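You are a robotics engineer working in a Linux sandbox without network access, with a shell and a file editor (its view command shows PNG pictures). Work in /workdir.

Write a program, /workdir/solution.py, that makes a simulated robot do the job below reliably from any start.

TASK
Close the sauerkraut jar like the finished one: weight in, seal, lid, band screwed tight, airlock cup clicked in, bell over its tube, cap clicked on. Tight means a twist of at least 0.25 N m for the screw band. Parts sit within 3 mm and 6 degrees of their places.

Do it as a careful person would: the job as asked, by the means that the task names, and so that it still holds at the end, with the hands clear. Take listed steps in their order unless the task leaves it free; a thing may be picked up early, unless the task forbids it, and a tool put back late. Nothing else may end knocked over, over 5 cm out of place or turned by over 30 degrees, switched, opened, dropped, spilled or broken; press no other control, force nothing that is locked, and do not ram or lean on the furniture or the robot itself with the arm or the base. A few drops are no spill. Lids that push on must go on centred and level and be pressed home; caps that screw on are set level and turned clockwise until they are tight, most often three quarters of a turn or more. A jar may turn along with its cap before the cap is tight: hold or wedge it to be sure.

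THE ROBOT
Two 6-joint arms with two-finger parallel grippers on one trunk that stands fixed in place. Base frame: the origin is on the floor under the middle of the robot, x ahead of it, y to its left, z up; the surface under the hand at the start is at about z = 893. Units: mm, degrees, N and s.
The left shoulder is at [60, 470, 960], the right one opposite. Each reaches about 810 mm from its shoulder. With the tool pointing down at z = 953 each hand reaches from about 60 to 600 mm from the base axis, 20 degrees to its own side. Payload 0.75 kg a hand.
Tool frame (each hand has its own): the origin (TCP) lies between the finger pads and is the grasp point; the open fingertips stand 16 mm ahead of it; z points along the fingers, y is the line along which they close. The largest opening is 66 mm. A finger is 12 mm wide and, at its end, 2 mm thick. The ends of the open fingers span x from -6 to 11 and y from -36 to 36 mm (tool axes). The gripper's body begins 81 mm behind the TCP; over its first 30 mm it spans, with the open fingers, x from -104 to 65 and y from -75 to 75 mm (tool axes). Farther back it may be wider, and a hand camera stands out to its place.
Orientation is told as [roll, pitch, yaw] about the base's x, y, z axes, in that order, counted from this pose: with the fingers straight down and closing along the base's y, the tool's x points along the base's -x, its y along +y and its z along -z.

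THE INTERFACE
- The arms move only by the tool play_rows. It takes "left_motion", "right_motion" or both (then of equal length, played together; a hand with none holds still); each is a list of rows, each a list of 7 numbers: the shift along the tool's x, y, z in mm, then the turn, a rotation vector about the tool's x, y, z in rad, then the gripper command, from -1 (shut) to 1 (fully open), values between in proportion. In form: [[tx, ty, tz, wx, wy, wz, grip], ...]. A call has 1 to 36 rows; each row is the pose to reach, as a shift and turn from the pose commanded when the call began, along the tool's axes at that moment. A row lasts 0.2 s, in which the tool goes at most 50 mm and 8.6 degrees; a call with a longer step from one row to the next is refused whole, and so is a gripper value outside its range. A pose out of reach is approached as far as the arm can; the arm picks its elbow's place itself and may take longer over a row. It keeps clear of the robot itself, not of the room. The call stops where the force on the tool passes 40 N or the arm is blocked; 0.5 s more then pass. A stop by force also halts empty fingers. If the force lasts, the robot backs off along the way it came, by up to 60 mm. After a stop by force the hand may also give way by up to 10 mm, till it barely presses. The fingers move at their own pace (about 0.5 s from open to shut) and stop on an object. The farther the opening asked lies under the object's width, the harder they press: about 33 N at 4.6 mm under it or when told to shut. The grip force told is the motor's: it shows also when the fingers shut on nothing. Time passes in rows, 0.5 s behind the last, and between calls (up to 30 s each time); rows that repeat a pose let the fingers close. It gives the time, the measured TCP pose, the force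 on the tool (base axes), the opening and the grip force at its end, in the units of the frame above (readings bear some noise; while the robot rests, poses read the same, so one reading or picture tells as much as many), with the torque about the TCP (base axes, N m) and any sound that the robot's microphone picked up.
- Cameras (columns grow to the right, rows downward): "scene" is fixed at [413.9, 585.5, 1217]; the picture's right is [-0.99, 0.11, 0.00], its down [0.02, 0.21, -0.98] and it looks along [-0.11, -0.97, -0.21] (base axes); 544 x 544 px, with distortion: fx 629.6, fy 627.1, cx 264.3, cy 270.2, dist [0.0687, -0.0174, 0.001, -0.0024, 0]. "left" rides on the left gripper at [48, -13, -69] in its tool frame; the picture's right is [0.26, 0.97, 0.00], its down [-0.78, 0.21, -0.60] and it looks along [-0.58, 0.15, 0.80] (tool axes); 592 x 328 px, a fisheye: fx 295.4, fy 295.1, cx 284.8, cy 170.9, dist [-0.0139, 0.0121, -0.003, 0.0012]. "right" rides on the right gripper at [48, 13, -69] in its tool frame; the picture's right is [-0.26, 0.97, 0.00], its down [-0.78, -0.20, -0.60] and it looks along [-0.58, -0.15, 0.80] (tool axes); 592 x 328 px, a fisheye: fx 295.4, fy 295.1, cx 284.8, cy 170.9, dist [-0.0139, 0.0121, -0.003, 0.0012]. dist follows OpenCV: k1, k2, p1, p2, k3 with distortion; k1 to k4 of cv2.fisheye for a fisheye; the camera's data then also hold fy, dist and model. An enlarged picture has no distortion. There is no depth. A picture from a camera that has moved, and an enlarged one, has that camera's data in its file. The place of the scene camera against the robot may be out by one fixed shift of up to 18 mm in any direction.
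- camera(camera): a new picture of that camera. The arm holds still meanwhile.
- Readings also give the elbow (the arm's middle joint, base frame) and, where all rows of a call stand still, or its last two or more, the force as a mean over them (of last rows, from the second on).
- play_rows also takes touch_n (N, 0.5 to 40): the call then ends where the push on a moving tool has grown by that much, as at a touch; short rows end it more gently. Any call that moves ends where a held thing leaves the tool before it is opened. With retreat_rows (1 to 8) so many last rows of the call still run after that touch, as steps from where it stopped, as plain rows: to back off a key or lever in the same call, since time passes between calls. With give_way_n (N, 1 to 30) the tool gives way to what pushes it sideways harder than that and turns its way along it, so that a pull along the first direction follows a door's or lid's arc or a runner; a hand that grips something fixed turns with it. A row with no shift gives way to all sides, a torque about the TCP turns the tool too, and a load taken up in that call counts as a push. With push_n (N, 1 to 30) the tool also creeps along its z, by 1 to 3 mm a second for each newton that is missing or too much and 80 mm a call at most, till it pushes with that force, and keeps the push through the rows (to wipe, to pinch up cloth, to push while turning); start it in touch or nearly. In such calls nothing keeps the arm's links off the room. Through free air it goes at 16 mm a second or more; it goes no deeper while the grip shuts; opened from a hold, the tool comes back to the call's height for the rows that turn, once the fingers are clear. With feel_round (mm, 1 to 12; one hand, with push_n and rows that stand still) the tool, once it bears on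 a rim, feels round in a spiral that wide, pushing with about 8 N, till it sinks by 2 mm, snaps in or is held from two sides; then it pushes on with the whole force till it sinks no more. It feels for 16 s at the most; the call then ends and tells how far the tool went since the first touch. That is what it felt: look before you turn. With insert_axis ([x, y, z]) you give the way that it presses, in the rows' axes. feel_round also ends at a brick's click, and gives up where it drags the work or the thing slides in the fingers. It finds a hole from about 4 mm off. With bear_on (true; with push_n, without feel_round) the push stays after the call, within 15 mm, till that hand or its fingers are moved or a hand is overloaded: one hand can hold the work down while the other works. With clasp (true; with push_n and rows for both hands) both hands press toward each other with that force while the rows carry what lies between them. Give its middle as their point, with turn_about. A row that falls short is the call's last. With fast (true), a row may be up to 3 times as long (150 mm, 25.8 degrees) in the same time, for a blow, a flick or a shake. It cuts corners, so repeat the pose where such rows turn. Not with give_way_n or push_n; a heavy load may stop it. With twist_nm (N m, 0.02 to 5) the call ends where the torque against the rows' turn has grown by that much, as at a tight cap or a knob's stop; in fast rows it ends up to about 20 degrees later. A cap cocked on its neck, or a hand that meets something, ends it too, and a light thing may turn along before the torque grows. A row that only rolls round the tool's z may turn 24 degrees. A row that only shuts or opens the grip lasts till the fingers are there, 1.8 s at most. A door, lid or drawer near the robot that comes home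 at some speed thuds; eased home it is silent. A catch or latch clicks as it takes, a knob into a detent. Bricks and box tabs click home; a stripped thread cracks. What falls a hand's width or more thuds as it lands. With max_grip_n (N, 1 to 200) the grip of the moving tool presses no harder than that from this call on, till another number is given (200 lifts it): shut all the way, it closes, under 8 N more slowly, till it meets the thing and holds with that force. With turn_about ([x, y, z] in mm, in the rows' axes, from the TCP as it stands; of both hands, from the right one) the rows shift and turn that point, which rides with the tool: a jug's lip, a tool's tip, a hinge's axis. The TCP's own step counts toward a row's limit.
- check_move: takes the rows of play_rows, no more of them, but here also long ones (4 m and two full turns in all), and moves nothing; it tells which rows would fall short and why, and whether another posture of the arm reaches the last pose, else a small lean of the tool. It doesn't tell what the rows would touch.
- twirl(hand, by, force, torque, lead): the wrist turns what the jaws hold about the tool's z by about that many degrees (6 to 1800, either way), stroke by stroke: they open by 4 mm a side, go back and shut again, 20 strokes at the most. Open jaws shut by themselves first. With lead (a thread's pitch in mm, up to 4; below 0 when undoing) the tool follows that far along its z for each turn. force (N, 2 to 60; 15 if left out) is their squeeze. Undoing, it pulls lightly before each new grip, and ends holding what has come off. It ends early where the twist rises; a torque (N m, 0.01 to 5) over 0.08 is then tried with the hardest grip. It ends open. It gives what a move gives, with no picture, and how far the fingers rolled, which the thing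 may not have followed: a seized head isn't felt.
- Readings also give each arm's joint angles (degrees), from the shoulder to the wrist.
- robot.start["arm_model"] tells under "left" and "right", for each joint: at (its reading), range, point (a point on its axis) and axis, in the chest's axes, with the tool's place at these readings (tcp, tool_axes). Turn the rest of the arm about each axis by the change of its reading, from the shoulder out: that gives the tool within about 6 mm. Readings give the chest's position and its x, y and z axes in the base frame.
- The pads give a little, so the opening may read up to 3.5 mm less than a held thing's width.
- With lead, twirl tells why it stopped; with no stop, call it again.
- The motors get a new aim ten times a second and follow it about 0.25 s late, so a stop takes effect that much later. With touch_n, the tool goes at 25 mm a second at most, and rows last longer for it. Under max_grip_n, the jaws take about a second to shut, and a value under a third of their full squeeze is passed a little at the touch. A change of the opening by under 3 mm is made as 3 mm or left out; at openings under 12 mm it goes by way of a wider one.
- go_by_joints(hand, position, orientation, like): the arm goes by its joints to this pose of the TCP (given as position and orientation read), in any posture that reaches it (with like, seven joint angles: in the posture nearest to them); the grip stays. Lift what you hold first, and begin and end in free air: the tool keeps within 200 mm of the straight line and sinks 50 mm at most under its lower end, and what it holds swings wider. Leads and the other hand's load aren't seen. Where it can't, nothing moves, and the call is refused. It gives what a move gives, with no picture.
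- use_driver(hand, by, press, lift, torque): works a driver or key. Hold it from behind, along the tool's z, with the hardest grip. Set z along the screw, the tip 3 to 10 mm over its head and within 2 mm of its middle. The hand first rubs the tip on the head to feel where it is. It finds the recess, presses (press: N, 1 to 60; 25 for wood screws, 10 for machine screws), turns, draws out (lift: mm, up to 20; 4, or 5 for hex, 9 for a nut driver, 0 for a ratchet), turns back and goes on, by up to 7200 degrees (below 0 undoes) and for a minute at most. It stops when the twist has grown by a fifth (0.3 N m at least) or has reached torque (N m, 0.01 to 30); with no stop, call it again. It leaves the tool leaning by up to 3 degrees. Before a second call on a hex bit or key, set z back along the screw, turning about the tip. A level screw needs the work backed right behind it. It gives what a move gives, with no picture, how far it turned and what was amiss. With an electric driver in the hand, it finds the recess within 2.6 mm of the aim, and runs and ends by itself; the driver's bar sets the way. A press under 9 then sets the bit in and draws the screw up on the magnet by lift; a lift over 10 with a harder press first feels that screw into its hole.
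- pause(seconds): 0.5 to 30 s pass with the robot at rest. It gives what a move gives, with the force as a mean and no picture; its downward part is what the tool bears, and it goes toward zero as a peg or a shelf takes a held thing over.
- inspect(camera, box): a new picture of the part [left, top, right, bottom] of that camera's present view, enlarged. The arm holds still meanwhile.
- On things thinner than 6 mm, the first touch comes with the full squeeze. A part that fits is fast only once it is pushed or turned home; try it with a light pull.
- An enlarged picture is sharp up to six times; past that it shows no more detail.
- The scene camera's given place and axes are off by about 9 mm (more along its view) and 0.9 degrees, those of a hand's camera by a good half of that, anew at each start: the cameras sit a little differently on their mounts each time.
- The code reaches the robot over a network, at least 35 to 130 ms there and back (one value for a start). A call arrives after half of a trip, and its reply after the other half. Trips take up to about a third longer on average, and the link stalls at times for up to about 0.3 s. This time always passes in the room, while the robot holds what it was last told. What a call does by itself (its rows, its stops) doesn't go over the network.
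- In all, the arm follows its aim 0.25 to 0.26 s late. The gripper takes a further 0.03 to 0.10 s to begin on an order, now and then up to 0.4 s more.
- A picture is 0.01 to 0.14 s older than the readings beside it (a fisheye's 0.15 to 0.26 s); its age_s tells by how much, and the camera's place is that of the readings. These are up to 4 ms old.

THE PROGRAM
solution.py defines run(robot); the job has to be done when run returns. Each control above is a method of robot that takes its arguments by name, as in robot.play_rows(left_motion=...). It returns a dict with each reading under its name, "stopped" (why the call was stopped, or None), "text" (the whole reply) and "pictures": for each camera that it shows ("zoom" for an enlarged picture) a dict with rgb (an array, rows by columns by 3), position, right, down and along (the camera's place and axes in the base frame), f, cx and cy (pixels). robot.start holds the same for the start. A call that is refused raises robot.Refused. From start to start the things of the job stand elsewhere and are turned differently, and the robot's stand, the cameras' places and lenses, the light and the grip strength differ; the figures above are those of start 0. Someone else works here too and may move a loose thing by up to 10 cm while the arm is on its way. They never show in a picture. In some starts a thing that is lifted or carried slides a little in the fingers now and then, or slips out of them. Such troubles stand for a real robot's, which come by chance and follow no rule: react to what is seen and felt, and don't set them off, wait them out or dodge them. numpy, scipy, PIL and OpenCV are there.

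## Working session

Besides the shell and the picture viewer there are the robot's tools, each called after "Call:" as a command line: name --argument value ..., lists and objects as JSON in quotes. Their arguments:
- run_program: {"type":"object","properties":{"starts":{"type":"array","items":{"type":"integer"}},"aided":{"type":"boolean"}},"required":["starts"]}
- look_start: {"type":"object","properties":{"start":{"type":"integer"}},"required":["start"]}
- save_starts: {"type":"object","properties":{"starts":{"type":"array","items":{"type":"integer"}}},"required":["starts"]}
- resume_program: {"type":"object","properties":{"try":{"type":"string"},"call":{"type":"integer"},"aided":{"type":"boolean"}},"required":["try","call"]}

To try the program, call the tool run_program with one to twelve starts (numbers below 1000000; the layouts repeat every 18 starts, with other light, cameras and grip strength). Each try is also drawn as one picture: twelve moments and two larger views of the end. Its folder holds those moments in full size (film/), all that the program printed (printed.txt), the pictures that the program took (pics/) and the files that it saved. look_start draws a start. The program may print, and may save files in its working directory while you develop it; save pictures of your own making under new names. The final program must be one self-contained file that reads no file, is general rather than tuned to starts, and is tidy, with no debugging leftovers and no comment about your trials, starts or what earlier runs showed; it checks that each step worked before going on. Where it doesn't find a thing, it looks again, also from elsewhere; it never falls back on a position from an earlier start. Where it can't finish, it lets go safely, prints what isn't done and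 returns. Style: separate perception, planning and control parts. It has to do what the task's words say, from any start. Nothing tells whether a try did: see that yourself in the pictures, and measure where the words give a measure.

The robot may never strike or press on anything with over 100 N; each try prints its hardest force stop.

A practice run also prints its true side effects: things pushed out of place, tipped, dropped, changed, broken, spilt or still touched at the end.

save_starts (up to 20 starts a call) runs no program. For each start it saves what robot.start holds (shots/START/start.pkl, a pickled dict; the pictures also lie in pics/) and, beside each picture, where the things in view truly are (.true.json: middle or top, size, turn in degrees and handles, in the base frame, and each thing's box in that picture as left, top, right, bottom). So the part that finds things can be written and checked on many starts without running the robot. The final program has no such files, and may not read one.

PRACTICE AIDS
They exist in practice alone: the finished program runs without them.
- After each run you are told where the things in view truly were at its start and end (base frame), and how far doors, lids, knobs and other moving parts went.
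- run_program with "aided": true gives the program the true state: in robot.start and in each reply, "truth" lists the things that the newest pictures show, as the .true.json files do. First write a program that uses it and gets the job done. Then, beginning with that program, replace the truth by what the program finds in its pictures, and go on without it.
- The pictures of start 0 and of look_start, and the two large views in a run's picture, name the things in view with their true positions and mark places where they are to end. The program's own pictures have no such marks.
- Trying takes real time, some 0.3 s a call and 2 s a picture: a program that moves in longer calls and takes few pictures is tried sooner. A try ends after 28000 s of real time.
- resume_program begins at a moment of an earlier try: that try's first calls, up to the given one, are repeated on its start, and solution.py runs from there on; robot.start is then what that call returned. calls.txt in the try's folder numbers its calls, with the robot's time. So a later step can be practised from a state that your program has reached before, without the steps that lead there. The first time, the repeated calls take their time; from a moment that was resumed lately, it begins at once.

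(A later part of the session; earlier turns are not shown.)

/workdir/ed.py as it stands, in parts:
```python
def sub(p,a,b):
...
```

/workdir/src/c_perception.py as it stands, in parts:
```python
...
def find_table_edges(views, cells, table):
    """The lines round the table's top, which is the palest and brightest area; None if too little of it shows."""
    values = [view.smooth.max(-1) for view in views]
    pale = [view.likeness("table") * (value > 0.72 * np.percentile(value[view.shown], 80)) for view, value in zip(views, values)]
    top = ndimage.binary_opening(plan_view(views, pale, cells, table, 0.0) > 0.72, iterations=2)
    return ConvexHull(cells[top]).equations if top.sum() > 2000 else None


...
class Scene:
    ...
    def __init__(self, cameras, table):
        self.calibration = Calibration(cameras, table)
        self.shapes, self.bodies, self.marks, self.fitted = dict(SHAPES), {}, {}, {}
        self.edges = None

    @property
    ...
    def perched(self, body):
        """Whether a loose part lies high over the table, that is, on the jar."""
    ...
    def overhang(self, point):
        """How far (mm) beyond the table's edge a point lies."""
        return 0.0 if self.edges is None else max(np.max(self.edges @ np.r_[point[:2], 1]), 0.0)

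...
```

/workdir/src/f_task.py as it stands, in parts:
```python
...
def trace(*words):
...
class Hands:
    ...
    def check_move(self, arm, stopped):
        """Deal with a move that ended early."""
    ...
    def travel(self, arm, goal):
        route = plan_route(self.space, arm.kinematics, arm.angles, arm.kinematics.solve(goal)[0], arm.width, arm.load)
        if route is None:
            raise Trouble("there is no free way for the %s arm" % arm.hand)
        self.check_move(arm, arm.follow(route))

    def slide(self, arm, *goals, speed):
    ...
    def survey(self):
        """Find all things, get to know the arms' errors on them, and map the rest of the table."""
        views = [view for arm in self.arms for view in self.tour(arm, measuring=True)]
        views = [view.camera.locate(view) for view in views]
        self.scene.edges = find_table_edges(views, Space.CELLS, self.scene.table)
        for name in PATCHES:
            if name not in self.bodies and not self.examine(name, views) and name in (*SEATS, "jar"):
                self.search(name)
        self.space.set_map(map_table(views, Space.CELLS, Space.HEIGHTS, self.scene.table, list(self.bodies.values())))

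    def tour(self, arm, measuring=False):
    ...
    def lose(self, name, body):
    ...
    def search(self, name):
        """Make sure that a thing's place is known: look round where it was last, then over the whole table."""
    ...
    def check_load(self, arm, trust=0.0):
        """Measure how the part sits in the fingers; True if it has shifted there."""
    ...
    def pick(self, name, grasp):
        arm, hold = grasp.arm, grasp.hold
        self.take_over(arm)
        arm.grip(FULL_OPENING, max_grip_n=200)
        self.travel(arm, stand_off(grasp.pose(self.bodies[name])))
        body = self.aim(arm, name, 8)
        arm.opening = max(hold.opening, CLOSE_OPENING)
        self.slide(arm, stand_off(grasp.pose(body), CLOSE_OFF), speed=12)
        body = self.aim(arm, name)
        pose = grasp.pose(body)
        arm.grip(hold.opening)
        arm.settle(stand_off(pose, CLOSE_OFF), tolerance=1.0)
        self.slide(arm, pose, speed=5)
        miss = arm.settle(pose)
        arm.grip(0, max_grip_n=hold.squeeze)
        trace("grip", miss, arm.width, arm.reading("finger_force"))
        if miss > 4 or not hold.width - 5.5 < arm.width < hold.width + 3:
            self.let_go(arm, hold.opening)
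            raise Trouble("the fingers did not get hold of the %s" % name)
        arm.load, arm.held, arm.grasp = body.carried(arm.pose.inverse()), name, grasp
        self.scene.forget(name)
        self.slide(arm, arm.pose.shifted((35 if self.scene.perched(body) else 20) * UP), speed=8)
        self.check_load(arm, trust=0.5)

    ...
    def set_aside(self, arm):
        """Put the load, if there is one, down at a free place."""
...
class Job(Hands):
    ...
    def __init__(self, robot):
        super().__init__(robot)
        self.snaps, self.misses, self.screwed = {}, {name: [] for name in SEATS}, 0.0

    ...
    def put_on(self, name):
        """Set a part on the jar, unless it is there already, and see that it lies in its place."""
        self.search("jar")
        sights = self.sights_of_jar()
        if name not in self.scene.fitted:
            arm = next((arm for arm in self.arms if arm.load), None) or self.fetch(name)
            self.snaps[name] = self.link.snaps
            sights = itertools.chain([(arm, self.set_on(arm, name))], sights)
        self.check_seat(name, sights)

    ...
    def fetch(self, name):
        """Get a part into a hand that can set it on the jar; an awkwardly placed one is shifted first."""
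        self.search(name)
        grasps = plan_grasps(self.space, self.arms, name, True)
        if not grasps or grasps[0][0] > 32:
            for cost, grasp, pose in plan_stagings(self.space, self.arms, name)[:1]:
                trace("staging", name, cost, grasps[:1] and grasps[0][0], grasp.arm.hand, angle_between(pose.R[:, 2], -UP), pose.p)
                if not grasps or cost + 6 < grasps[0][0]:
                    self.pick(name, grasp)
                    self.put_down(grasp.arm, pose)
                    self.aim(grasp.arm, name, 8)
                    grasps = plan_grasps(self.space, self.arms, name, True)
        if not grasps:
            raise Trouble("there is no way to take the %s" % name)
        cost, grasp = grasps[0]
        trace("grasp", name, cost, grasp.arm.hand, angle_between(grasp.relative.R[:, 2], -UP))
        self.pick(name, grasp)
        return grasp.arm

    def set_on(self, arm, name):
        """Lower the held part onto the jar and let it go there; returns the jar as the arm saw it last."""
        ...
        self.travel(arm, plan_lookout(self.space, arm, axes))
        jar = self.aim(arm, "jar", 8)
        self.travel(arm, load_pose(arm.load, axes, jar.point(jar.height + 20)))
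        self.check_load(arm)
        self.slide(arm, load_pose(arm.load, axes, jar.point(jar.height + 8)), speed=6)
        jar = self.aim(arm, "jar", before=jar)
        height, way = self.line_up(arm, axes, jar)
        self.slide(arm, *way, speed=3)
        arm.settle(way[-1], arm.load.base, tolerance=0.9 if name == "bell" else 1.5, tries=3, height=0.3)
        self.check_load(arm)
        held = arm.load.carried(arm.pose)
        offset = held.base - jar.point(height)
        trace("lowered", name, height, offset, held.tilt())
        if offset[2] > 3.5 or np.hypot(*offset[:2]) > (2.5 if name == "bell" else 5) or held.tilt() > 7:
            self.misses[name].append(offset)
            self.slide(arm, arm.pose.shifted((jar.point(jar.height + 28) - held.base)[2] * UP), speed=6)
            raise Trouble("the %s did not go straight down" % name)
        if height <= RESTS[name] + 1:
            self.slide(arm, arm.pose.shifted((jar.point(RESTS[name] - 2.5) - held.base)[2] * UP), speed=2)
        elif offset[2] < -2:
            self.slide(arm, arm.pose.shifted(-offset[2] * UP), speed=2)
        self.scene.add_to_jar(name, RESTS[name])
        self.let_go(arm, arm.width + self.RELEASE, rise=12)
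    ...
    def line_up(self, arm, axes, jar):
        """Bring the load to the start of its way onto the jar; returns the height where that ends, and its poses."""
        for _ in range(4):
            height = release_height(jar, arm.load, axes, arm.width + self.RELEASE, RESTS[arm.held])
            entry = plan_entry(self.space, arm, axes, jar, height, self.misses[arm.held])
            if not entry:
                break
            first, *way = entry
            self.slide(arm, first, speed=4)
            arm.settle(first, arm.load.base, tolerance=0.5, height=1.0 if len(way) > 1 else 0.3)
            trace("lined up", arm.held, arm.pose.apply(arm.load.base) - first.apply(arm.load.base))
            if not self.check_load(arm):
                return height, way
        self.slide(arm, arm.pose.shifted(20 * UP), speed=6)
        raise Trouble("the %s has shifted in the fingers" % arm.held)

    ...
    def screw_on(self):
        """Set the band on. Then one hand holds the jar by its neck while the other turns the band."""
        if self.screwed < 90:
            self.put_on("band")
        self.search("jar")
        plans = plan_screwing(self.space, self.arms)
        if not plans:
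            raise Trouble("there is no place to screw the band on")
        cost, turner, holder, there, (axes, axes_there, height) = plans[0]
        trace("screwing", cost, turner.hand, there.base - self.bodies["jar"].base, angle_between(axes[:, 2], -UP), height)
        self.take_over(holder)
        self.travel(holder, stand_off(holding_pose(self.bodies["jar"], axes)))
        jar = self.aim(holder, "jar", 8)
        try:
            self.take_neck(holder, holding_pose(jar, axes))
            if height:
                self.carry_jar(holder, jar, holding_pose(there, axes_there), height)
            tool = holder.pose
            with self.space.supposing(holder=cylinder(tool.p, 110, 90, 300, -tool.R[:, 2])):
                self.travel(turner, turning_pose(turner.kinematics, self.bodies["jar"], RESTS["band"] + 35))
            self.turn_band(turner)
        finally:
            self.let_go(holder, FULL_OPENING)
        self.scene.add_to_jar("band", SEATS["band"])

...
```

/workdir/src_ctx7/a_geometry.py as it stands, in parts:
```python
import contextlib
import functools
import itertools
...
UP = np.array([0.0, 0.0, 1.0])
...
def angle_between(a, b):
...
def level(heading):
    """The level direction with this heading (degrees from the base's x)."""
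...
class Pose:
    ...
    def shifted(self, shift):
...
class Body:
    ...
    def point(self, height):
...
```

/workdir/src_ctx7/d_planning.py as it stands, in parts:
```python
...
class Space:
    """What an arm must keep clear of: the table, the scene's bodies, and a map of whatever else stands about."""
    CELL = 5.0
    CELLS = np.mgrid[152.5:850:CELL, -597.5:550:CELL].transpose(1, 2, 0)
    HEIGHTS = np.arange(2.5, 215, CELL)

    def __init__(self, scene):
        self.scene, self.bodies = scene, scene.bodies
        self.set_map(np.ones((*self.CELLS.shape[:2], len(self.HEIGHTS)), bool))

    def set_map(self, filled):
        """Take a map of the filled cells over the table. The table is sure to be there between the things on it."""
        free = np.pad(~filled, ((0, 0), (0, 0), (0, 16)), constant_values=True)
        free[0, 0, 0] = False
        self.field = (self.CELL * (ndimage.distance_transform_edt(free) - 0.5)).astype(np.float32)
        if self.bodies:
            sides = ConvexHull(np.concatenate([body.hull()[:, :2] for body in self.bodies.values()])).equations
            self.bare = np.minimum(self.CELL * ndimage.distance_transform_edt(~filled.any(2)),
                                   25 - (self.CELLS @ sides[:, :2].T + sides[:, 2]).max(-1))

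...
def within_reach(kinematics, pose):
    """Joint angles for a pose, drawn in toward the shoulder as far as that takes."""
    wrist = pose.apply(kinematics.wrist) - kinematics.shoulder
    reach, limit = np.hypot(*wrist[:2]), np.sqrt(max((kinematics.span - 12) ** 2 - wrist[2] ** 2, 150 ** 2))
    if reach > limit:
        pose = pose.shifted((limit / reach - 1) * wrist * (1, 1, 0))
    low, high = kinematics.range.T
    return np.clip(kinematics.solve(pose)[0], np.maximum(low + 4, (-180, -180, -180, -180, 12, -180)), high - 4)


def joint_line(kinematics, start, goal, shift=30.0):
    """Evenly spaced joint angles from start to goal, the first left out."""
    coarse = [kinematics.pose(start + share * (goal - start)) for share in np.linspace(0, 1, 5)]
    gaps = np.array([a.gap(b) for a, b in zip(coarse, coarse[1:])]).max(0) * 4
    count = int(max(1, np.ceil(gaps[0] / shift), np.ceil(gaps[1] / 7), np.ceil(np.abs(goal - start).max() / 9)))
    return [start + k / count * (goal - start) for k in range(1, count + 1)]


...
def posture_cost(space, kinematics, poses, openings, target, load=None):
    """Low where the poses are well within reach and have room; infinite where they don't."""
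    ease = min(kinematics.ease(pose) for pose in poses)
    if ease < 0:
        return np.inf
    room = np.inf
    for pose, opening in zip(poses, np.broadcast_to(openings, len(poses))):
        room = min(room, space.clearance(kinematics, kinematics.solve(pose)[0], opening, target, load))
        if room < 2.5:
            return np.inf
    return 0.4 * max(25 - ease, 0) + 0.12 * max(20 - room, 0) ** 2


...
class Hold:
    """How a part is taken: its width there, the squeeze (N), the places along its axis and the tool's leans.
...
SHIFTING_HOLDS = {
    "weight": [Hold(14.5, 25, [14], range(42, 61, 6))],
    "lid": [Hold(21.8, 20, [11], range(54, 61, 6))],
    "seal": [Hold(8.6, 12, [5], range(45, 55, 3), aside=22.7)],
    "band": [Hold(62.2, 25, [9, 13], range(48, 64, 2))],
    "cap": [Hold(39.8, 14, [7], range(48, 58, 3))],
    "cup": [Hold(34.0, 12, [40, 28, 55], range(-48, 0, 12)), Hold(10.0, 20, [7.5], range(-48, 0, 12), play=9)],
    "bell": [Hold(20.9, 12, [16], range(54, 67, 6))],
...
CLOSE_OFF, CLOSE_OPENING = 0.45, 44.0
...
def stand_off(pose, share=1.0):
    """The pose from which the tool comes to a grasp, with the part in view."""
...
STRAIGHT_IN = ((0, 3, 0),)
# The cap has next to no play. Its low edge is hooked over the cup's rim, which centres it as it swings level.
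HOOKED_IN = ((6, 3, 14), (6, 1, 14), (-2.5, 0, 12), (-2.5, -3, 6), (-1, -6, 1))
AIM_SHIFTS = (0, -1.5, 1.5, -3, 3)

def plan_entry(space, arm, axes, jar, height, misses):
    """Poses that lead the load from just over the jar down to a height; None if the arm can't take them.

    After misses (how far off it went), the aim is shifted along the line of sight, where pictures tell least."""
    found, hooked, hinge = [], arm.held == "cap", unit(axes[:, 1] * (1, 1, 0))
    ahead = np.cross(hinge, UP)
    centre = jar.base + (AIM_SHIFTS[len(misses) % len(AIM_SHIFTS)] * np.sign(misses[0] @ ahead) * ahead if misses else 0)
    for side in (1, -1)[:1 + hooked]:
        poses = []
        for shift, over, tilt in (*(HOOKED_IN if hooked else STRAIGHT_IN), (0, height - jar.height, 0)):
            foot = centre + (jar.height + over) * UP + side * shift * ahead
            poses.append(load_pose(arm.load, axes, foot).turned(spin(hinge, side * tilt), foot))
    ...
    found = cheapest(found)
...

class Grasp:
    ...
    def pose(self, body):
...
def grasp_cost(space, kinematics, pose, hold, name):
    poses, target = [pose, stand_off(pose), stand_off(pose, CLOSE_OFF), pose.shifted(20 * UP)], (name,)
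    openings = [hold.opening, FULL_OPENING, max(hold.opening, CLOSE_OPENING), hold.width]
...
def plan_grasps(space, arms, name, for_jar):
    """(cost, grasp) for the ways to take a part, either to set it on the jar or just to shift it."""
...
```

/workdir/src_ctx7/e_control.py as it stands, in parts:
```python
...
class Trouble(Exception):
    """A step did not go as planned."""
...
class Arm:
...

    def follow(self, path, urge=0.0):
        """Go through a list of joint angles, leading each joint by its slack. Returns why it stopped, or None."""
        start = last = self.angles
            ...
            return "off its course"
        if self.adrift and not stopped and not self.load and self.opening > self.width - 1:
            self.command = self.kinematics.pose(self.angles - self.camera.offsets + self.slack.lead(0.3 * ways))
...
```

```bash
cd /workdir; cat > t.py <<'EOT'
from ed import *
# --- space
sub('d_planning.py','''        self.scene, self.bodies = scene, scene.bodies
        self.set_map''','''        self.scene, self.bodies, self.margin = scene, scene.bodies, self.MARGIN
        self.set_map''')
sub('d_planning.py','''    CELL = 5.0
''','''    CELL, MARGIN = 5.0, 2.5
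''')
sub('d_planning.py','''            self.bare = np.minimum(self.CELL * ndimage.distance_transform_edt(~filled.any(2)),
                                   25 - (self.CELLS @ sides[:, :2].T + sides[:, 2]).max(-1))''',
'''            sides = np.r_[sides - (0, 0, 25), self.scene.edges]
            self.bare = np.minimum(self.CELL * ndimage.distance_transform_edt(~filled.any(2)),
                                   -(self.CELLS @ sides[:, :2].T + sides[:, 2]).max(-1))''')
sub('c_perception.py','''        self.edges = None
''','''        self.edges = np.zeros((0, 3))
''')
sub('c_perception.py','''        return 0.0 if self.edges is None else max(np.max(self.edges @ np.r_[point[:2], 1]), 0.0)''','''        return np.max(self.edges @ np.r_[point[:2], 1], initial=0.0)''')
sub('c_perception.py','''which is the palest and brightest area; None if too little of it shows."""''','''which is the palest and brightest area; none if too little of it shows."""''')
sub('c_perception.py','''if top.sum() > 2000 else None''','''if top.sum() > 2000 else np.zeros((0, 3))''')
sub('d_planning.py','''        if room < 2.5:
            return np.inf''','''        if room < space.margin:
            return np.inf''')
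sub('d_planning.py','''(kinematics.span - 12) ** 2''','''(kinematics.span - 16) ** 2''')
sub('d_planning.py','''def joint_line(''','''def lifted(kinematics, pose, height):
    """A pose raised by some height; near full stretch, where the arm is hard to steer, it is also drawn back."""
    return kinematics.pose(within_reach(kinematics, pose.shifted(height * UP)))


def joint_line(''')
sub('d_planning.py','''stand_off(pose, CLOSE_OFF), pose.shifted(20 * UP)], (name,)''','''stand_off(pose, CLOSE_OFF), lifted(kinematics, pose, 20)], (name,)''')
sub('d_planning.py','''    "cup": [Hold(34.0, 12, [40, 28, 55], range(-48, 0, 12)), Hold(10.0, 20, [7.5], range(-48, 0, 12), play=9)],''',
'''    "cup": [Hold(34.0, 12, [40, 28, 55], range(-48, 0, 12)), Hold(34.0, 12, [58], range(-24, 37, 12), play=8),
            Hold(10.0, 20, [7.5], range(-48, 0, 12), play=9)],''')
sub('d_planning.py','''# The cap has next to no play. Its low edge is hooked over the cup's rim, which centres it as it swings level.
HOOKED_IN = ((6, 3, 14), (6, 1, 14), (-2.5, 0, 12), (-2.5, -3, 6), (-1, -6, 1))
''','''# Band and cap have little play. The low edge is hooked over the rim below, which centres the part as it swings level.
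HOOKED_IN = {"band": ((3.5, -7, 7), (3.5, -13.5, 7), (-1.5, -15, 6), (-1.5, -18, 3), (0, -21, 0)),
             "cap": ((6, 3, 14), (6, 1, 14), (-2.5, 0, 12), (-2.5, -3, 6), (-1, -6, 1))}
''')
sub('d_planning.py','''found, hooked, hinge = [], arm.held == "cap", unit''','''found, hinge = [], unit''')
sub('d_planning.py','''    for side in (1, -1)[:1 + hooked]:''','''    for side in (1, -1) if arm.held in HOOKED_IN else (1,):''')
sub('d_planning.py','''(*(HOOKED_IN if hooked else STRAIGHT_IN), ''','''(*HOOKED_IN.get(arm.held, STRAIGHT_IN), ''')
# --- control
sub('e_control.py','''    def follow(self, path, urge=0.0):
        """Go through a list of joint angles, leading each joint by its slack. Returns why it stopped, or None."""''',
'''    def follow(self, path, urge=0.0, free=False):
        """Go through a list of joint angles, leading each joint by its slack. Returns why it stopped, or None.

        A path is free if it ends with hand and load touching nothing."""''')
sub('e_control.py','''        if self.adrift and not stopped and not self.load and self.opening > self.width - 1:''','''        if self.adrift and not stopped and (free or not self.load and self.opening > self.width - 1):''')
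sub('f_task.py','''        self.check_move(arm, arm.follow(route))
''','''        if arm.adrift:
            self.check_move(arm, arm.follow(route[:3], free=True))
        self.check_move(arm, arm.follow(route[min(3, len(route) - 1):] if adrift else route, free=True))
''')
sub('f_task.py','''        if arm.adrift:
            self.check_move(arm, arm.follow(route[:3], free=True))
        self.check_move(arm, arm.follow(route[min(3, len(route) - 1):] if adrift else route, free=True))
''','''        for part in (route[:3], route[min(3, len(route) - 1):]) if arm.adrift else (route,):
            self.check_move(arm, arm.follow(part, free=True))
''')
sub('f_task.py','''        if miss > 4 or not hold.width''','''        if miss > 6.5 or not hold.width''')
sub('f_task.py','''        self.slide(arm, arm.pose.shifted((35 if self.scene.perched(body) else 20) * UP), speed=8)''','''        self.slide(arm, lifted(arm.kinematics, arm.pose, 35 if self.scene.perched(body) else 20), speed=8)''')
sub('f_task.py','''            arm = next((arm for arm in self.arms if arm.load), None) or self.fetch(name)
''','''            arm = self.fetch(name)
''')
sub('f_task.py','''        self.search(name)
        grasps = plan_grasps(self.space, self.arms, name, True)
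        if not grasps or''','''        for arm in self.arms:
            if arm.load and arm.held == name and arm.grasp.hold not in SHIFTING_HOLDS.get(name, ()):
                return arm
            self.set_aside(arm)
        self.search(name)
        grasps = plan_grasps(self.space, self.arms, name, True)
        if not grasps or''')
sub('f_task.py','''        if not grasps:
            raise Trouble("there is no way to take the %s" % name)
        cost, grasp = grasps[0]
        trace("grasp", name, cost, grasp.arm.hand, angle_between(grasp.relative.R[:, 2], -UP))
        self.pick(name, grasp)
''','''        if not grasps:
            self.space.margin = max(self.space.margin - 1.5, -2)
            self.lose(name, self.bodies[name])
            raise Trouble("there is no way to take the %s" % name)
        grasp, self.space.margin = grasps[0][1], Space.MARGIN
        trace("grasp", name, grasps[0][0], grasp.arm.hand, angle_between(grasp.relative.R[:, 2], -UP))
        self.pick(name, grasp)
''')
sub('f_task.py','''self.snaps, self.misses, self.screwed = {}, {name: [] for name in SEATS}, 0.0''','''self.snaps, self.misses, self.screwed = {}, collections.defaultdict(list), 0.0''')
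sub('f_task.py','''self.misses[name].append(offset)''','''self.misses[name, arm.hand].append(offset)''')
sub('f_task.py','''height, self.misses[arm.held])''','''height, self.misses[arm.held, arm.hand])''')
sub('f_task.py','''tries=3, height=0.3)
        self.check_load(arm)''','''tries=3, height=0.6)
        self.check_load(arm)''')
sub('a_geometry.py','''import contextlib
''','''import collections
import contextlib
''')
sub('f_task.py','''        cost, turner, holder, there, (axes, axes_there, height) = plans[0]
        trace("screwing", cost,''','''        _, turner, holder, there, (axes, axes_there, height) = plans[0]
        trace("screwing", plans[0][0],''')
EOT
python3 t.py; ./dev.sh; (python3 t_plan.py 0 1 2 3 4 5 6 7 8 & python3 t_plan.py 9 10 11 12 13 14 15 16 17; wait) | sort -n
```

```text
0 weight:R4/l18 seal:R4/l18 lid:R9/l18 band:R10/l24 SCREW:R48 mv128 l90 h14 cup:-[R24/l29f w34] press l12 bell:R21/l48 cap:R9/l30 16s
1 weight:L9/l30 seal:R6/l24 lid:R9/l30 band:L9/l30 SCREW:L33 mv82 l90 h14 cup:L9/l29f press l15 bell:R15/l48 cap:R12/l42 17s
2 weight:L6/l18 seal:L8/l30 lid:-[R72/l60 w22] band:L6/l18 SCREW:L35 mv33 l90 h14 cup:L3/l0 press l18 bell:L6/l24 cap:L20/l48 15s
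3 weight:L3/l6 seal:L2/l6 lid:L6/l24 band:L5/l18 SCREW:L18 mv0 l90 h0 cup:-[L12/l25 w10] press l15 bell:L14/l42 cap:L16/l42 17s
4 weight:L4/l12 seal:L3/l12 lid:L9/l30 band:L5/l18 SCREW:L31 mv30 l90 h14 cup:-[L51/l24 w34] press l18 bell:L8/l24 cap:R52/l48[R19/l24 w40] 19s
5 weight:R9/l36 seal:L9/l30 lid:L10/l36 band:L10/l36 SCREW:L35 mv100 l90 h14 cup:L28/l24 press l18 bell:R24/l48 cap:L15/l42 17s
6 weight:R6/l18 seal:R8/l18 lid:R4/l18 band:-[L55/l58 w62] SCREW:R33 mv47 l90 h14 cup:R20/l24 press l15 bell:R10/l24 cap:R10/l24 15s
7 weight:L10/l30 seal:L4/l18 lid:L4/l18 band:L6/l24 SCREW:L36 mv46 l90 h14 cup:L23/l24 press l15 bell:L6/l24 cap:L8/l18 15s
8 weight:L4/l18 seal:L14/l42 lid:L5/l18 band:L5/l18 SCREW:L34 mv50 l90 h14 cup:L28/l24 press l15 bell:L6/l24 cap:L12/l42 12s
9 weight:L4/l18 seal:L10/l30 lid:L5/l18 band:L6/l24 SCREW:L35 mv56 l90 h14 cup:L17/l24 press l15 bell:L6/l24 cap:L25/l48 15s
10 weight:L4/l18 seal:R10/l30 lid:L12/l36 band:R8/l30 SCREW:L32 mv42 l90 h14 cup:L4/l14f press l15 bell:L10/l30 cap:L11/l24 12s
11 weight:L4/l18 seal:L4/l12 lid:L4/l18 band:L4/l18 SCREW:L30 mv37 l90 h14 cup:-[L43/l29f w10] press l15 bell:L9/l30 cap:R22/l48 18s
12 weight:L9/l30 seal:L8/l30 lid:R11/l36 band:L9/l30 SCREW:L34 mv95 l90 h14 cup:L7/l25f press l15 bell:L16/l48 cap:R14/l48 18s
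13 weight:L14/l30 seal:L11/l24 lid:L4/l12 band:L5/l18 SCREW:L22 mv0 l90 h0 cup:L7/l29f press l18 bell:L6/l24 cap:L51/l48[R20/l30 w40] 16s
14 weight:L5/l12 seal:L3/l12 lid:L16/l36 band:L4/l18 SCREW:L29 mv22 l90 h14 cup:R70/l39[L20/l39f w10] press l15 bell:L6/l24 cap:L18/l42 21s
15 weight:R16/l30 seal:R5/l18 lid:R7/l24 band:R7/l24 SCREW:L59 mv241 l90 h55 cup:R4/l14f press l15 bell:R10/l36 cap:R11/l36 17s
16 weight:L9/l30 seal:L8/l30 lid:R17/l36 band:L11/l36 SCREW:R35 mv107 l90 h14 cup:L3/l36f press l15 bell:R15/l48 cap:R13/l18 15s
17 weight:R12/l36 seal:L6/l24 lid:R11/l36 band:L18/l42 SCREW:R36 mv116 l90 h14 cup:L3/l12f press l18 bell:-[R68/l60 w21] cap:L16/l48 17s
```

Call:
run_program --starts '[40,78,43,30,31,32,33,34]' --aided true

```text
start 40: the program ran to its end; ended at 891 s after 461 calls; force stops 0; side effects: none; picture: runs/044_start40/film.png
truly, at the start (base frame, mm): sauerkraut jar middle [442.0, 103.0, 955.0], turned -153.0 degrees; pickle weight middle [331.0, 58.0, 906.0], turned -137.0 degrees; jar seal middle [337.0, 182.0, 898.0], turned 14.0 degrees; airlock lid middle [380.0, -105.0, 904.0], turned -93.0 degrees; airlock bell middle [375.0, -8.0, 908.0], turned -175.0 degrees; screw band middle [455.0, 211.0, 902.0], turned -173.0 degrees; airlock cup middle [555.0, 175.0, 910.0], turned 110.0 degrees; dust cap middle [490.0, 8.0, 899.0], turned 25.0 degrees; waffle iron lid middle [470.0, -248.0, 982.0], turned to -0.0 degrees (shut 0.0, open 100.0); airlock stand middle [532.0, 210.0, 903.0], turned -180.0 degrees; waffle iron middle [470.0, -265.0, 929.0], turned -180.0 degrees; finished kraut jar middle [620.0, 70.0, 992.0], turned -135.0 degrees; vacuum pump knob middle [700.0, -340.0, 1099.0], slid to -0.0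 (shut 0.0, open 26.0); vacuum canister lid middle [700.0, -333.0, 1042.0], turned to -0.0 degrees (shut 0.0, open 102.0); waffle iron dial middle [528.0, -162.0, 929.0], turned to 0.0 degrees (shut 0.0, open 90.0)
truly, at the end (base frame, mm): sauerkraut jar middle [442.0, 103.0, 955.0], turned -153.0 degrees; pickle weight middle [443.0, 103.0, 1004.0], turned -114.0 degrees; jar seal middle [337.0, 182.0, 898.0], turned 14.0 degrees; airlock lid middle [380.0, -105.0, 904.0], turned -93.0 degrees; airlock bell middle [375.0, -8.0, 908.0], turned -175.0 degrees; screw band middle [455.0, 211.0, 902.0], turned -173.0 degrees; airlock cup middle [555.0, 175.0, 910.0], turned 110.0 degrees; dust cap middle [490.0, 8.0, 899.0], turned 25.0 degrees; waffle iron lid middle [470.0, -248.0, 982.0], turned to -0.0 degrees (shut 0.0, open 100.0); waffle iron middle [470.0, -265.0, 929.0], turned -180.0 degrees; airlock stand middle [532.0, 210.0, 903.0], turned -180.0 degrees
truly, parts that move: waffle iron lid turns from 0 (shut) to 100 (open) degrees: -0 at the start, -0 to -0 on the way, -0 at the end; vacuum pump knob slides from 0 (shut) to 26 (open) mm: -0 at the start, -0 to -0 on the way, -0 at the end; vacuum canister lid turns from 0 (shut) to 102 (open) degrees: -0 at the start, -0 to -0 on the way, -0 at the end; waffle iron dial turns from 0 (shut) to 90 (open) degrees: 0 at the start, 0 to 0 on the way, 0 at the end; top baking drawer slides from 0 (shut) to 392 (open) mm: 0 at the start, 0 to 0 on the way, 0 at the end; vacuum release button slides from 0 (shut) to 3 (open) mm: -0 at the start, -0 to -0 on the way, -0 at the end; coffee mill crank turns from 0 (shut) to 360 (open) degrees: -0 at the start, -0 to -0 on the way, -0 at the end; second baking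 drawer slides from 0 (shut) to 392 (open) mm: 0 at the start, 0 to 0 on the way, 0 at the end
undone ['weight in', 'seal on', 'lid on', 'band screwed tight', 'cup clicked in', 'bell over the tube', 'cap clicked on']

start 78: the program ran to its end; ended at 842 s after 541 calls; force stops 0; side effects: none; picture: runs/044_start78/film.png
truly, at the start (base frame, mm): sauerkraut jar middle [457.0, -93.0, 955.0], turned -146.0 degrees; pickle weight middle [366.0, -14.0, 906.0], turned -95.0 degrees; jar seal middle [487.0, -275.0, 898.0], turned -126.0 degrees; airlock lid middle [349.0, -204.0, 904.0], turned -128.0 degrees; airlock bell middle [384.0, -320.0, 908.0], turned 141.0 degrees; screw band middle [671.0, -5.0, 902.0], turned -95.0 degrees; airlock cup middle [439.0, 18.0, 910.0], turned -171.0 degrees; dust cap middle [503.0, -178.0, 899.0], turned -180.0 degrees; waffle iron lid middle [470.0, -449.0, 982.0], turned to -0.0 degrees (shut 0.0, open 100.0); waffle iron middle [470.0, -466.0, 929.0], turned 180.0 degrees; waffle iron dial middle [528.0, -363.0, 929.0], turned to 0.0 degrees (shut 0.0, open 90.0); batter jug middle [634.0, -259.0, 943.0], turned 110.0 degrees; finished kraut jar middle [620.0, -130.0, 992.0], turned -135.0 degrees; vacuum pump knob middle [700.0, -540.0, 1099.0], slid to -0.0 (shut 0.0, open 26.0); vacuum canister lid middle [700.0, -533.0, 1042.0], turned to -0.0 degrees (shut 0.0, open 102.0); vacuum release button middle [733.0, -528.0, 1043.0], slid to -0.0 (shut 0.0, open 3.0)
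truly, at the end (base frame, mm): sauerkraut jar middle [413.0, -103.0, 955.0], turned -158.0 degrees; pickle weight middle [414.0, -101.0, 996.0], turned -89.0 degrees; jar seal middle [413.0, -103.0, 1016.0], turned -45.0 degrees; airlock lid middle [412.0, -102.0, 1026.0], turned -138.0 degrees; airlock bell middle [414.0, -101.0, 1061.0], turned -122.0 degrees; screw band middle [413.0, -103.0, 1016.0], turned 99.0 degrees; airlock cup middle [412.0, -102.0, 1055.0], turned 77.0 degrees; dust cap middle [412.0, -102.0, 1084.0], turned 165.0 degrees; waffle iron lid middle [470.0, -449.0, 982.0], turned to -0.0 degrees (shut 0.0, open 100.0); waffle iron middle [470.0, -466.0, 929.0], turned 180.0 degrees; waffle iron dial middle [528.0, -363.0, 929.0], turned to 0.0 degrees (shut 0.0, open 90.0)
truly, parts that move: waffle iron lid turns from 0 (shut) to 100 (open) degrees: -0 at the start, -0 to -0 on the way, -0 at the end; waffle iron dial turns from 0 (shut) to 90 (open) degrees: 0 at the start, 0 to 0 on the way, 0 at the end; vacuum pump knob slides from 0 (shut) to 26 (open) mm: -0 at the start, -0 to -0 on the way, -0 at the end; vacuum canister lid turns from 0 (shut) to 102 (open) degrees: -0 at the start, -0 to -0 on the way, -0 at the end; vacuum release button slides from 0 (shut) to 3 (open) mm: -0 at the start, -0 to -0 on the way, -0 at the end; top baking drawer slides from 0 (shut) to 392 (open) mm: 0 at the start, 0 to 0 on the way, 0 at the end; coffee mill crank turns from 0 (shut) to 360 (open) degrees: -0 at the start, -0 to -0 on the way, -0 at the end; second baking drawer slides from 0 (shut) to 392 (open) mm: 0 at the start, 0 to 0 on the way, 0 at the end
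undone []

start 43: the program ran to its end; ended at 1225 s after 635 calls; force stops 0; side effects: none; picture: runs/044_start43/film.png
truly, at the start (base frame, mm): sauerkraut jar middle [474.0, 109.0, 955.0], turned -125.0 degrees; pickle weight middle [647.0, 173.0, 906.0], turned 37.0 degrees; jar seal middle [366.0, 128.0, 898.0], turned 177.0 degrees; airlock lid middle [335.0, 11.0, 904.0], turned -176.0 degrees; airlock bell middle [319.0, 210.0, 908.0], turned 29.0 degrees; screw band middle [443.0, 210.0, 902.0], turned -95.0 degrees; airlock cup middle [535.0, 252.0, 910.0], turned -112.0 degrees; dust cap middle [426.0, 20.0, 899.0], turned -178.0 degrees; waffle iron lid middle [470.0, -248.0, 982.0], turned to -0.0 degrees (shut 0.0, open 100.0); waffle iron middle [470.0, -265.0, 929.0], turned -180.0 degrees; airlock stand middle [532.0, 210.0, 903.0], turned 180.0 degrees; vacuum pump knob middle [700.0, -340.0, 1099.0], slid to -0.0 (shut 0.0, open 26.0); vacuum canister lid middle [700.0, -333.0, 1042.0], turned to -0.0 degrees (shut 0.0, open 102.0); waffle iron dial middle [528.0, -162.0, 929.0], turned to 0.0 degrees (shut 0.0, open 90.0)
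truly, at the end (base frame, mm): sauerkraut jar middle [446.0, 137.0, 955.0], turned -122.0 degrees; pickle weight middle [444.0, 139.0, 996.0], turned 32.0 degrees; jar seal middle [446.0, 137.0, 1016.0], turned -168.0 degrees; airlock lid middle [445.0, 138.0, 1027.0], turned -152.0 degrees; airlock bell middle [319.0, 210.0, 908.0], turned 29.0 degrees; screw band middle [505.0, -96.0, 902.0], turned 60.0 degrees; airlock cup middle [535.0, 252.0, 910.0], turned -112.0 degrees; dust cap middle [426.0, 20.0, 899.0], turned -178.0 degrees; waffle iron lid middle [470.0, -248.0, 982.0], turned to -0.0 degrees (shut 0.0, open 100.0); waffle iron middle [470.0, -266.0, 929.0], turned 180.0 degrees; airlock stand middle [532.0, 210.0, 903.0], turned 180.0 degrees
truly, parts that move: waffle iron lid turns from 0 (shut) to 100 (open) degrees: -0 at the start, -0 to -0 on the way, -0 at the end; vacuum pump knob slides from 0 (shut) to 26 (open) mm: -0 at the start, -0 to -0 on the way, -0 at the end; vacuum canister lid turns from 0 (shut) to 102 (open) degrees: -0 at the start, -0 to -0 on the way, -0 at the end; waffle iron dial turns from 0 (shut) to 90 (open) degrees: 0 at the start, 0 to 0 on the way, 0 at the end; top baking drawer slides from 0 (shut) to 392 (open) mm: 0 at the start, 0 to 0 on the way, 0 at the end; coffee mill crank turns from 0 (shut) to 360 (open) degrees: -0 at the start, -0 to -0 on the way, -0 at the end; vacuum release button slides from 0 (shut) to 3 (open) mm: -0 at the start, -0 to -0 on the way, -0 at the end; second baking drawer slides from 0 (shut) to 392 (open) mm: 0 at the start, 0 to 0 on the way, 0 at the end
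undone ['band screwed tight', 'cup clicked in', 'bell over the tube', 'cap clicked on']

start 30: the program ran to its end; ended at 804 s after 494 calls; force stops 0; side effects: none; picture: runs/044_start30/film.png
truly, at the start (base frame, mm): sauerkraut jar middle [446.0, 12.0, 955.0], turned 82.0 degrees; pickle weight middle [355.0, 102.0, 906.0], turned -177.0 degrees; jar seal middle [348.0, -53.0, 898.0], turned 174.0 degrees; airlock lid middle [461.0, -153.0, 904.0], turned -159.0 degrees; airlock bell middle [363.0, -187.0, 908.0], turned 40.0 degrees; screw band middle [450.0, 129.0, 902.0], turned 78.0 degrees; airlock cup middle [535.0, 35.0, 910.0], turned -5.0 degrees; dust cap middle [458.0, -70.0, 899.0], turned 149.0 degrees; waffle iron lid middle [470.0, -348.0, 982.0], turned to -0.0 degrees (shut 0.0, open 100.0); airlock stand middle [532.0, 110.0, 903.0], turned -180.0 degrees; waffle iron dial middle [528.0, -262.0, 929.0], turned to 0.0 degrees (shut 0.0, open 90.0); waffle iron middle [470.0, -365.0, 929.0], turned -180.0 degrees; finished kraut jar middle [620.0, -30.0, 992.0], turned -135.0 degrees; batter jug middle [634.0, -159.0, 943.0], turned 110.0 degrees
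truly, at the end (base frame, mm): sauerkraut jar middle [378.0, 85.0, 955.0], turned 89.0 degrees; pickle weight middle [377.0, 85.0, 996.0], turned -140.0 degrees; jar seal middle [378.0, 85.0, 1016.0], turned -169.0 degrees; airlock lid middle [379.0, 85.0, 1026.0], turned -78.0 degrees; airlock bell middle [377.0, 84.0, 1061.0], turned 54.0 degrees; screw band middle [378.0, 85.0, 1016.0], turned -125.0 degrees; airlock cup middle [379.0, 85.0, 1055.0], turned -166.0 degrees; dust cap middle [379.0, 85.0, 1084.0], turned -153.0 degrees; waffle iron lid middle [470.0, -348.0, 982.0], turned to -0.0 degrees (shut 0.0, open 100.0); waffle iron middle [470.0, -365.0, 929.0], turned -180.0 degrees; waffle iron dial middle [528.0, -262.0, 929.0], turned to 0.0 degrees (shut 0.0, open 90.0)
truly, parts that move: waffle iron lid turns from 0 (shut) to 100 (open) degrees: -0 at the start, -0 to -0 on the way, -0 at the end; waffle iron dial turns from 0 (shut) to 90 (open) degrees: 0 at the start, 0 to 0 on the way, 0 at the end; top baking drawer slides from 0 (shut) to 392 (open) mm: 0 at the start, 0 to 0 on the way, 0 at the end; vacuum pump knob slides from 0 (shut) to 26 (open) mm: -0 at the start, -0 to -0 on the way, -0 at the end; vacuum canister lid turns from 0 (shut) to 102 (open) degrees: -0 at the start, -0 to -0 on the way, -0 at the end; vacuum release button slides from 0 (shut) to 3 (open) mm: -0 at the start, -0 to -0 on the way, -0 at the end; coffee mill crank turns from 0 (shut) to 360 (open) degrees: -0 at the start, -0 to -0 on the way, -0 at the end; second baking drawer slides from 0 (shut) to 392 (open) mm: 0 at the start, 0 to 0 on the way, 0 at the end
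undone []

start 31: the program ran to its end; ended at 743 s after 488 calls; force stops 0; side effects: none; picture: runs/044_start31/film.png
truly, at the start (base frame, mm): sauerkraut jar middle [428.0, 112.0, 955.0], turned 109.0 degrees; pickle weight middle [493.0, -53.0, 906.0], turned -89.0 degrees; jar seal middle [387.0, -97.0, 898.0], turned 34.0 degrees; airlock lid middle [319.0, 87.0, 904.0], turned -44.0 degrees; airlock bell middle [343.0, -27.0, 908.0], turned -2.0 degrees; screw band middle [455.0, 212.0, 902.0], turned -168.0 degrees; airlock cup middle [630.0, 168.0, 910.0], turned -3.0 degrees; dust cap middle [517.0, 16.0, 899.0], turned 13.0 degrees; airlock stand middle [532.0, 210.0, 903.0], turned -180.0 degrees; waffle iron lid middle [470.0, -248.0, 982.0], turned to -0.0 degrees (shut 0.0, open 100.0); waffle iron middle [470.0, -265.0, 929.0], turned -180.0 degrees; finished kraut jar middle [620.0, 70.0, 992.0], turned -135.0 degrees; vacuum pump knob middle [700.0, -340.0, 1099.0], slid to -0.0 (shut 0.0, open 26.0); vacuum canister lid middle [700.0, -333.0, 1042.0], turned to -0.0 degrees (shut 0.0, open 102.0); waffle iron dial middle [528.0, -162.0, 929.0], turned to 0.0 degrees (shut 0.0, open 90.0)
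truly, at the end (base frame, mm): sauerkraut jar middle [428.0, 112.0, 955.0], turned 102.0 degrees; pickle weight middle [427.0, 113.0, 996.0], turned -96.0 degrees; jar seal middle [428.0, 112.0, 1016.0], turned 28.0 degrees; airlock lid middle [428.0, 112.0, 1026.0], turned -52.0 degrees; airlock bell middle [429.0, 112.0, 1061.0], turned 17.0 degrees; screw band middle [428.0, 112.0, 1016.0], turned -57.0 degrees; airlock cup middle [428.0, 112.0, 1055.0], turned -180.0 degrees; dust cap middle [428.0, 112.0, 1084.0], turned -35.0 degrees; waffle iron lid middle [470.0, -248.0, 982.0], turned to -0.0 degrees (shut 0.0, open 100.0); waffle iron middle [470.0, -265.0, 929.0], turned -180.0 degrees; airlock stand middle [532.0, 210.0, 903.0], turned -180.0 degrees
truly, parts that move: waffle iron lid turns from 0 (shut) to 100 (open) degrees: -0 at the start, -0 to -0 on the way, -0 at the end; vacuum pump knob slides from 0 (shut) to 26 (open) mm: -0 at the start, -0 to -0 on the way, -0 at the end; vacuum canister lid turns from 0 (shut) to 102 (open) degrees: -0 at the start, -0 to -0 on the way, -0 at the end; waffle iron dial turns from 0 (shut) to 90 (open) degrees: 0 at the start, 0 to 0 on the way, 0 at the end; top baking drawer slides from 0 (shut) to 392 (open) mm: 0 at the start, 0 to 0 on the way, 0 at the end; vacuum release button slides from 0 (shut) to 3 (open) mm: -0 at the start, -0 to -0 on the way, -0 at the end; coffee mill crank turns from 0 (shut) to 360 (open) degrees: -0 at the start, -0 to -0 on the way, -0 at the end; second baking drawer slides from 0 (shut) to 392 (open) mm: 0 at the start, 0 to 0 on the way, 0 at the end
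undone []

start 32: the program ran to its end; ended at 781 s after 488 calls; force stops 0; side effects: none; picture: runs/044_start32/film.png
truly, at the start (base frame, mm): sauerkraut jar middle [420.0, 82.0, 955.0], turned 88.0 degrees; pickle weight middle [339.0, -7.0, 906.0], turned 37.0 degrees; jar seal middle [311.0, 150.0, 898.0], turned -153.0 degrees; airlock lid middle [449.0, -68.0, 904.0], turned -100.0 degrees; airlock bell middle [307.0, -105.0, 908.0], turned 6.0 degrees; screw band middle [410.0, 207.0, 902.0], turned 129.0 degrees; airlock cup middle [514.0, 79.0, 910.0], turned 133.0 degrees; dust cap middle [434.0, 8.0, 899.0], turned 177.0 degrees; waffle iron lid middle [470.0, -248.0, 982.0], turned to -0.0 degrees (shut 0.0, open 100.0); airlock stand middle [532.0, 210.0, 903.0], turned -180.0 degrees; waffle iron dial middle [528.0, -162.0, 929.0], turned to 0.0 degrees (shut 0.0, open 90.0); waffle iron middle [470.0, -265.0, 929.0], turned -180.0 degrees; finished kraut jar middle [620.0, 70.0, 992.0], turned -135.0 degrees; batter jug middle [634.0, -59.0, 943.0], turned 110.0 degrees
truly, at the end (base frame, mm): sauerkraut jar middle [401.0, 92.0, 955.0], turned 92.0 degrees; pickle weight middle [402.0, 93.0, 996.0], turned 20.0 degrees; jar seal middle [401.0, 93.0, 1016.0], turned -141.0 degrees; airlock lid middle [401.0, 92.0, 1026.0], turned -18.0 degrees; airlock bell middle [402.0, 92.0, 1061.0], turned 27.0 degrees; screw band middle [401.0, 92.0, 1016.0], turned -63.0 degrees; airlock cup middle [401.0, 92.0, 1055.0], turned 104.0 degrees; dust cap middle [401.0, 92.0, 1084.0], turned -161.0 degrees; waffle iron lid middle [470.0, -248.0, 982.0], turned to -0.0 degrees (shut 0.0, open 100.0); waffle iron middle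 [470.0, -265.0, 929.0], turned -180.0 degrees; airlock stand middle [532.0, 210.0, 903.0], turned -180.0 degrees
truly, parts that move: waffle iron lid turns from 0 (shut) to 100 (open) degrees: -0 at the start, -0 to -0 on the way, -0 at the end; waffle iron dial turns from 0 (shut) to 90 (open) degrees: 0 at the start, 0 to 0 on the way, 0 at the end; top baking drawer slides from 0 (shut) to 392 (open) mm: 0 at the start, 0 to 0 on the way, 0 at the end; vacuum pump knob slides from 0 (shut) to 26 (open) mm: -0 at the start, -0 to -0 on the way, -0 at the end; vacuum canister lid turns from 0 (shut) to 102 (open) degrees: -0 at the start, -0 to -0 on the way, -0 at the end; coffee mill crank turns from 0 (shut) to 360 (open) degrees: -0 at the start, -0 to -0 on the way, -0 at the end; vacuum release button slides from 0 (shut) to 3 (open) mm: -0 at the start, -0 to -0 on the way, -0 at the end; second baking drawer slides from 0 (shut) to 392 (open) mm: 0 at the start, 0 to 0 on the way, 0 at the end
undone []

start 33: the program ran to its end; ended at 774 s after 491 calls; force stops 0; side effects: none; picture: runs/044_start33/film.png
truly, at the start (base frame, mm): sauerkraut jar middle [503.0, -128.0, 955.0], turned 84.0 degrees; pickle weight middle [488.0, -294.0, 906.0], turned 152.0 degrees; jar seal middle [311.0, 55.0, 898.0], turned 124.0 degrees; airlock lid middle [375.0, -223.0, 904.0], turned -121.0 degrees; airlock bell middle [514.0, -46.0, 908.0], turned -80.0 degrees; screw band middle [422.0, 41.0, 902.0], turned -123.0 degrees; airlock cup middle [396.0, -46.0, 910.0], turned -107.0 degrees; dust cap middle [373.0, -114.0, 899.0], turned -86.0 degrees; airlock stand middle [532.0, 10.0, 903.0], turned -180.0 degrees; finished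 kraut jar middle [620.0, -130.0, 992.0], turned -135.0 degrees; waffle iron lid middle [470.0, -448.0, 982.0], turned to -0.0 degrees (shut 0.0, open 100.0); waffle iron dial middle [528.0, -362.0, 929.0], turned to 0.0 degrees (shut 0.0, open 90.0)
truly, at the end (base frame, mm): sauerkraut jar middle [453.0, -150.0, 955.0], turned 73.0 degrees; pickle weight middle [453.0, -149.0, 996.0], turned -109.0 degrees; jar seal middle [453.0, -150.0, 1016.0], turned 79.0 degrees; airlock lid middle [454.0, -150.0, 1026.0], turned -126.0 degrees; airlock bell middle [453.0, -148.0, 1061.0], turned -28.0 degrees; screw band middle [453.0, -150.0, 1016.0], turned -20.0 degrees; airlock cup middle [454.0, -150.0, 1055.0], turned -156.0 degrees; dust cap middle [454.0, -150.0, 1084.0], turned -80.0 degrees; waffle iron lid middle [470.0, -448.0, 982.0], turned to -0.0 degrees (shut 0.0, open 100.0); waffle iron middle [470.0, -465.0, 929.0], turned -180.0 degrees; waffle iron dial middle [528.0, -362.0, 929.0], turned to 0.0 degrees (shut 0.0, open 90.0)
truly, parts that move: waffle iron lid turns from 0 (shut) to 100 (open) degrees: -0 at the start, -0 to -0 on the way, -0 at the end; waffle iron dial turns from 0 (shut) to 90 (open) degrees: 0 at the start, 0 to 0 on the way, 0 at the end; top baking drawer slides from 0 (shut) to 392 (open) mm: 0 at the start, 0 to 0 on the way, 0 at the end; vacuum pump knob slides from 0 (shut) to 26 (open) mm: -0 at the start, -0 to -0 on the way, -0 at the end; vacuum canister lid turns from 0 (shut) to 102 (open) degrees: -0 at the start, -0 to -0 on the way, -0 at the end; coffee mill crank turns from 0 (shut) to 360 (open) degrees: -0 at the start, -0 to -0 on the way, -0 at the end; vacuum release button slides from 0 (shut) to 3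 (open) mm: -0 at the start, -0 to -0 on the way, -0 at the end; second baking drawer slides from 0 (shut) to 392 (open) mm: 0 at the start, 0 to 0 on the way, 0 at the end
undone []

start 34: the program ran to its end; ended at 771 s after 487 calls; force stops 0; side effects: none; picture: runs/044_start34/film.png
truly, at the start (base frame, mm): sauerkraut jar middle [450.0, 5.0, 955.0], turned -135.0 degrees; pickle weight middle [344.0, -33.0, 906.0], turned 85.0 degrees; jar seal middle [358.0, -101.0, 898.0], turned 177.0 degrees; airlock lid middle [477.0, -196.0, 904.0], turned -69.0 degrees; airlock bell middle [393.0, -167.0, 908.0], turned -29.0 degrees; screw band middle [430.0, 129.0, 902.0], turned 180.0 degrees; airlock cup middle [640.0, 147.0, 910.0], turned 88.0 degrees; dust cap middle [478.0, -85.0, 899.0], turned -171.0 degrees; waffle iron lid middle [470.0, -348.0, 982.0], turned to -0.0 degrees (shut 0.0, open 100.0); airlock stand middle [532.0, 110.0, 903.0], turned -180.0 degrees; waffle iron dial middle [528.0, -262.0, 929.0], turned to 0.0 degrees (shut 0.0, open 90.0); waffle iron middle [470.0, -365.0, 929.0], turned -180.0 degrees; finished kraut jar middle [620.0, -30.0, 992.0], turned -135.0 degrees; batter jug middle [634.0, -159.0, 943.0], turned 110.0 degrees
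truly, at the end (base frame, mm): sauerkraut jar middle [376.0, -66.0, 955.0], turned -162.0 degrees; pickle weight middle [377.0, -66.0, 996.0], turned 23.0 degrees; jar seal middle [376.0, -66.0, 1016.0], turned 166.0 degrees; airlock lid middle [376.0, -67.0, 1026.0], turned 25.0 degrees; airlock bell middle [376.0, -66.0, 1061.0], turned 10.0 degrees; screw band middle [376.0, -66.0, 1016.0], turned -97.0 degrees; airlock cup middle [376.0, -67.0, 1055.0], turned 160.0 degrees; dust cap middle [376.0, -67.0, 1084.0], turned 127.0 degrees; waffle iron lid middle [470.0, -348.0, 982.0], turned to -0.0 degrees (shut 0.0, open 100.0); waffle iron middle [470.0, -365.0, 929.0], turned -180.0 degrees; waffle iron dial middle [528.0, -262.0, 929.0], turned to 0.0 degrees (shut 0.0, open 90.0)
truly, parts that move: waffle iron lid turns from 0 (shut) to 100 (open) degrees: -0 at the start, -0 to -0 on the way, -0 at the end; waffle iron dial turns from 0 (shut) to 90 (open) degrees: 0 at the start, 0 to 0 on the way, 0 at the end; top baking drawer slides from 0 (shut) to 392 (open) mm: 0 at the start, 0 to 0 on the way, 0 at the end; vacuum pump knob slides from 0 (shut) to 26 (open) mm: -0 at the start, -0 to -0 on the way, -0 at the end; vacuum canister lid turns from 0 (shut) to 102 (open) degrees: -0 at the start, -0 to -0 on the way, -0 at the end; vacuum release button slides from 0 (shut) to 3 (open) mm: -0 at the start, -0 to -0 on the way, -0 at the end; coffee mill crank turns from 0 (shut) to 360 (open) degrees: -0 at the start, -0 to -0 on the way, -0 at the end
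undone []
```

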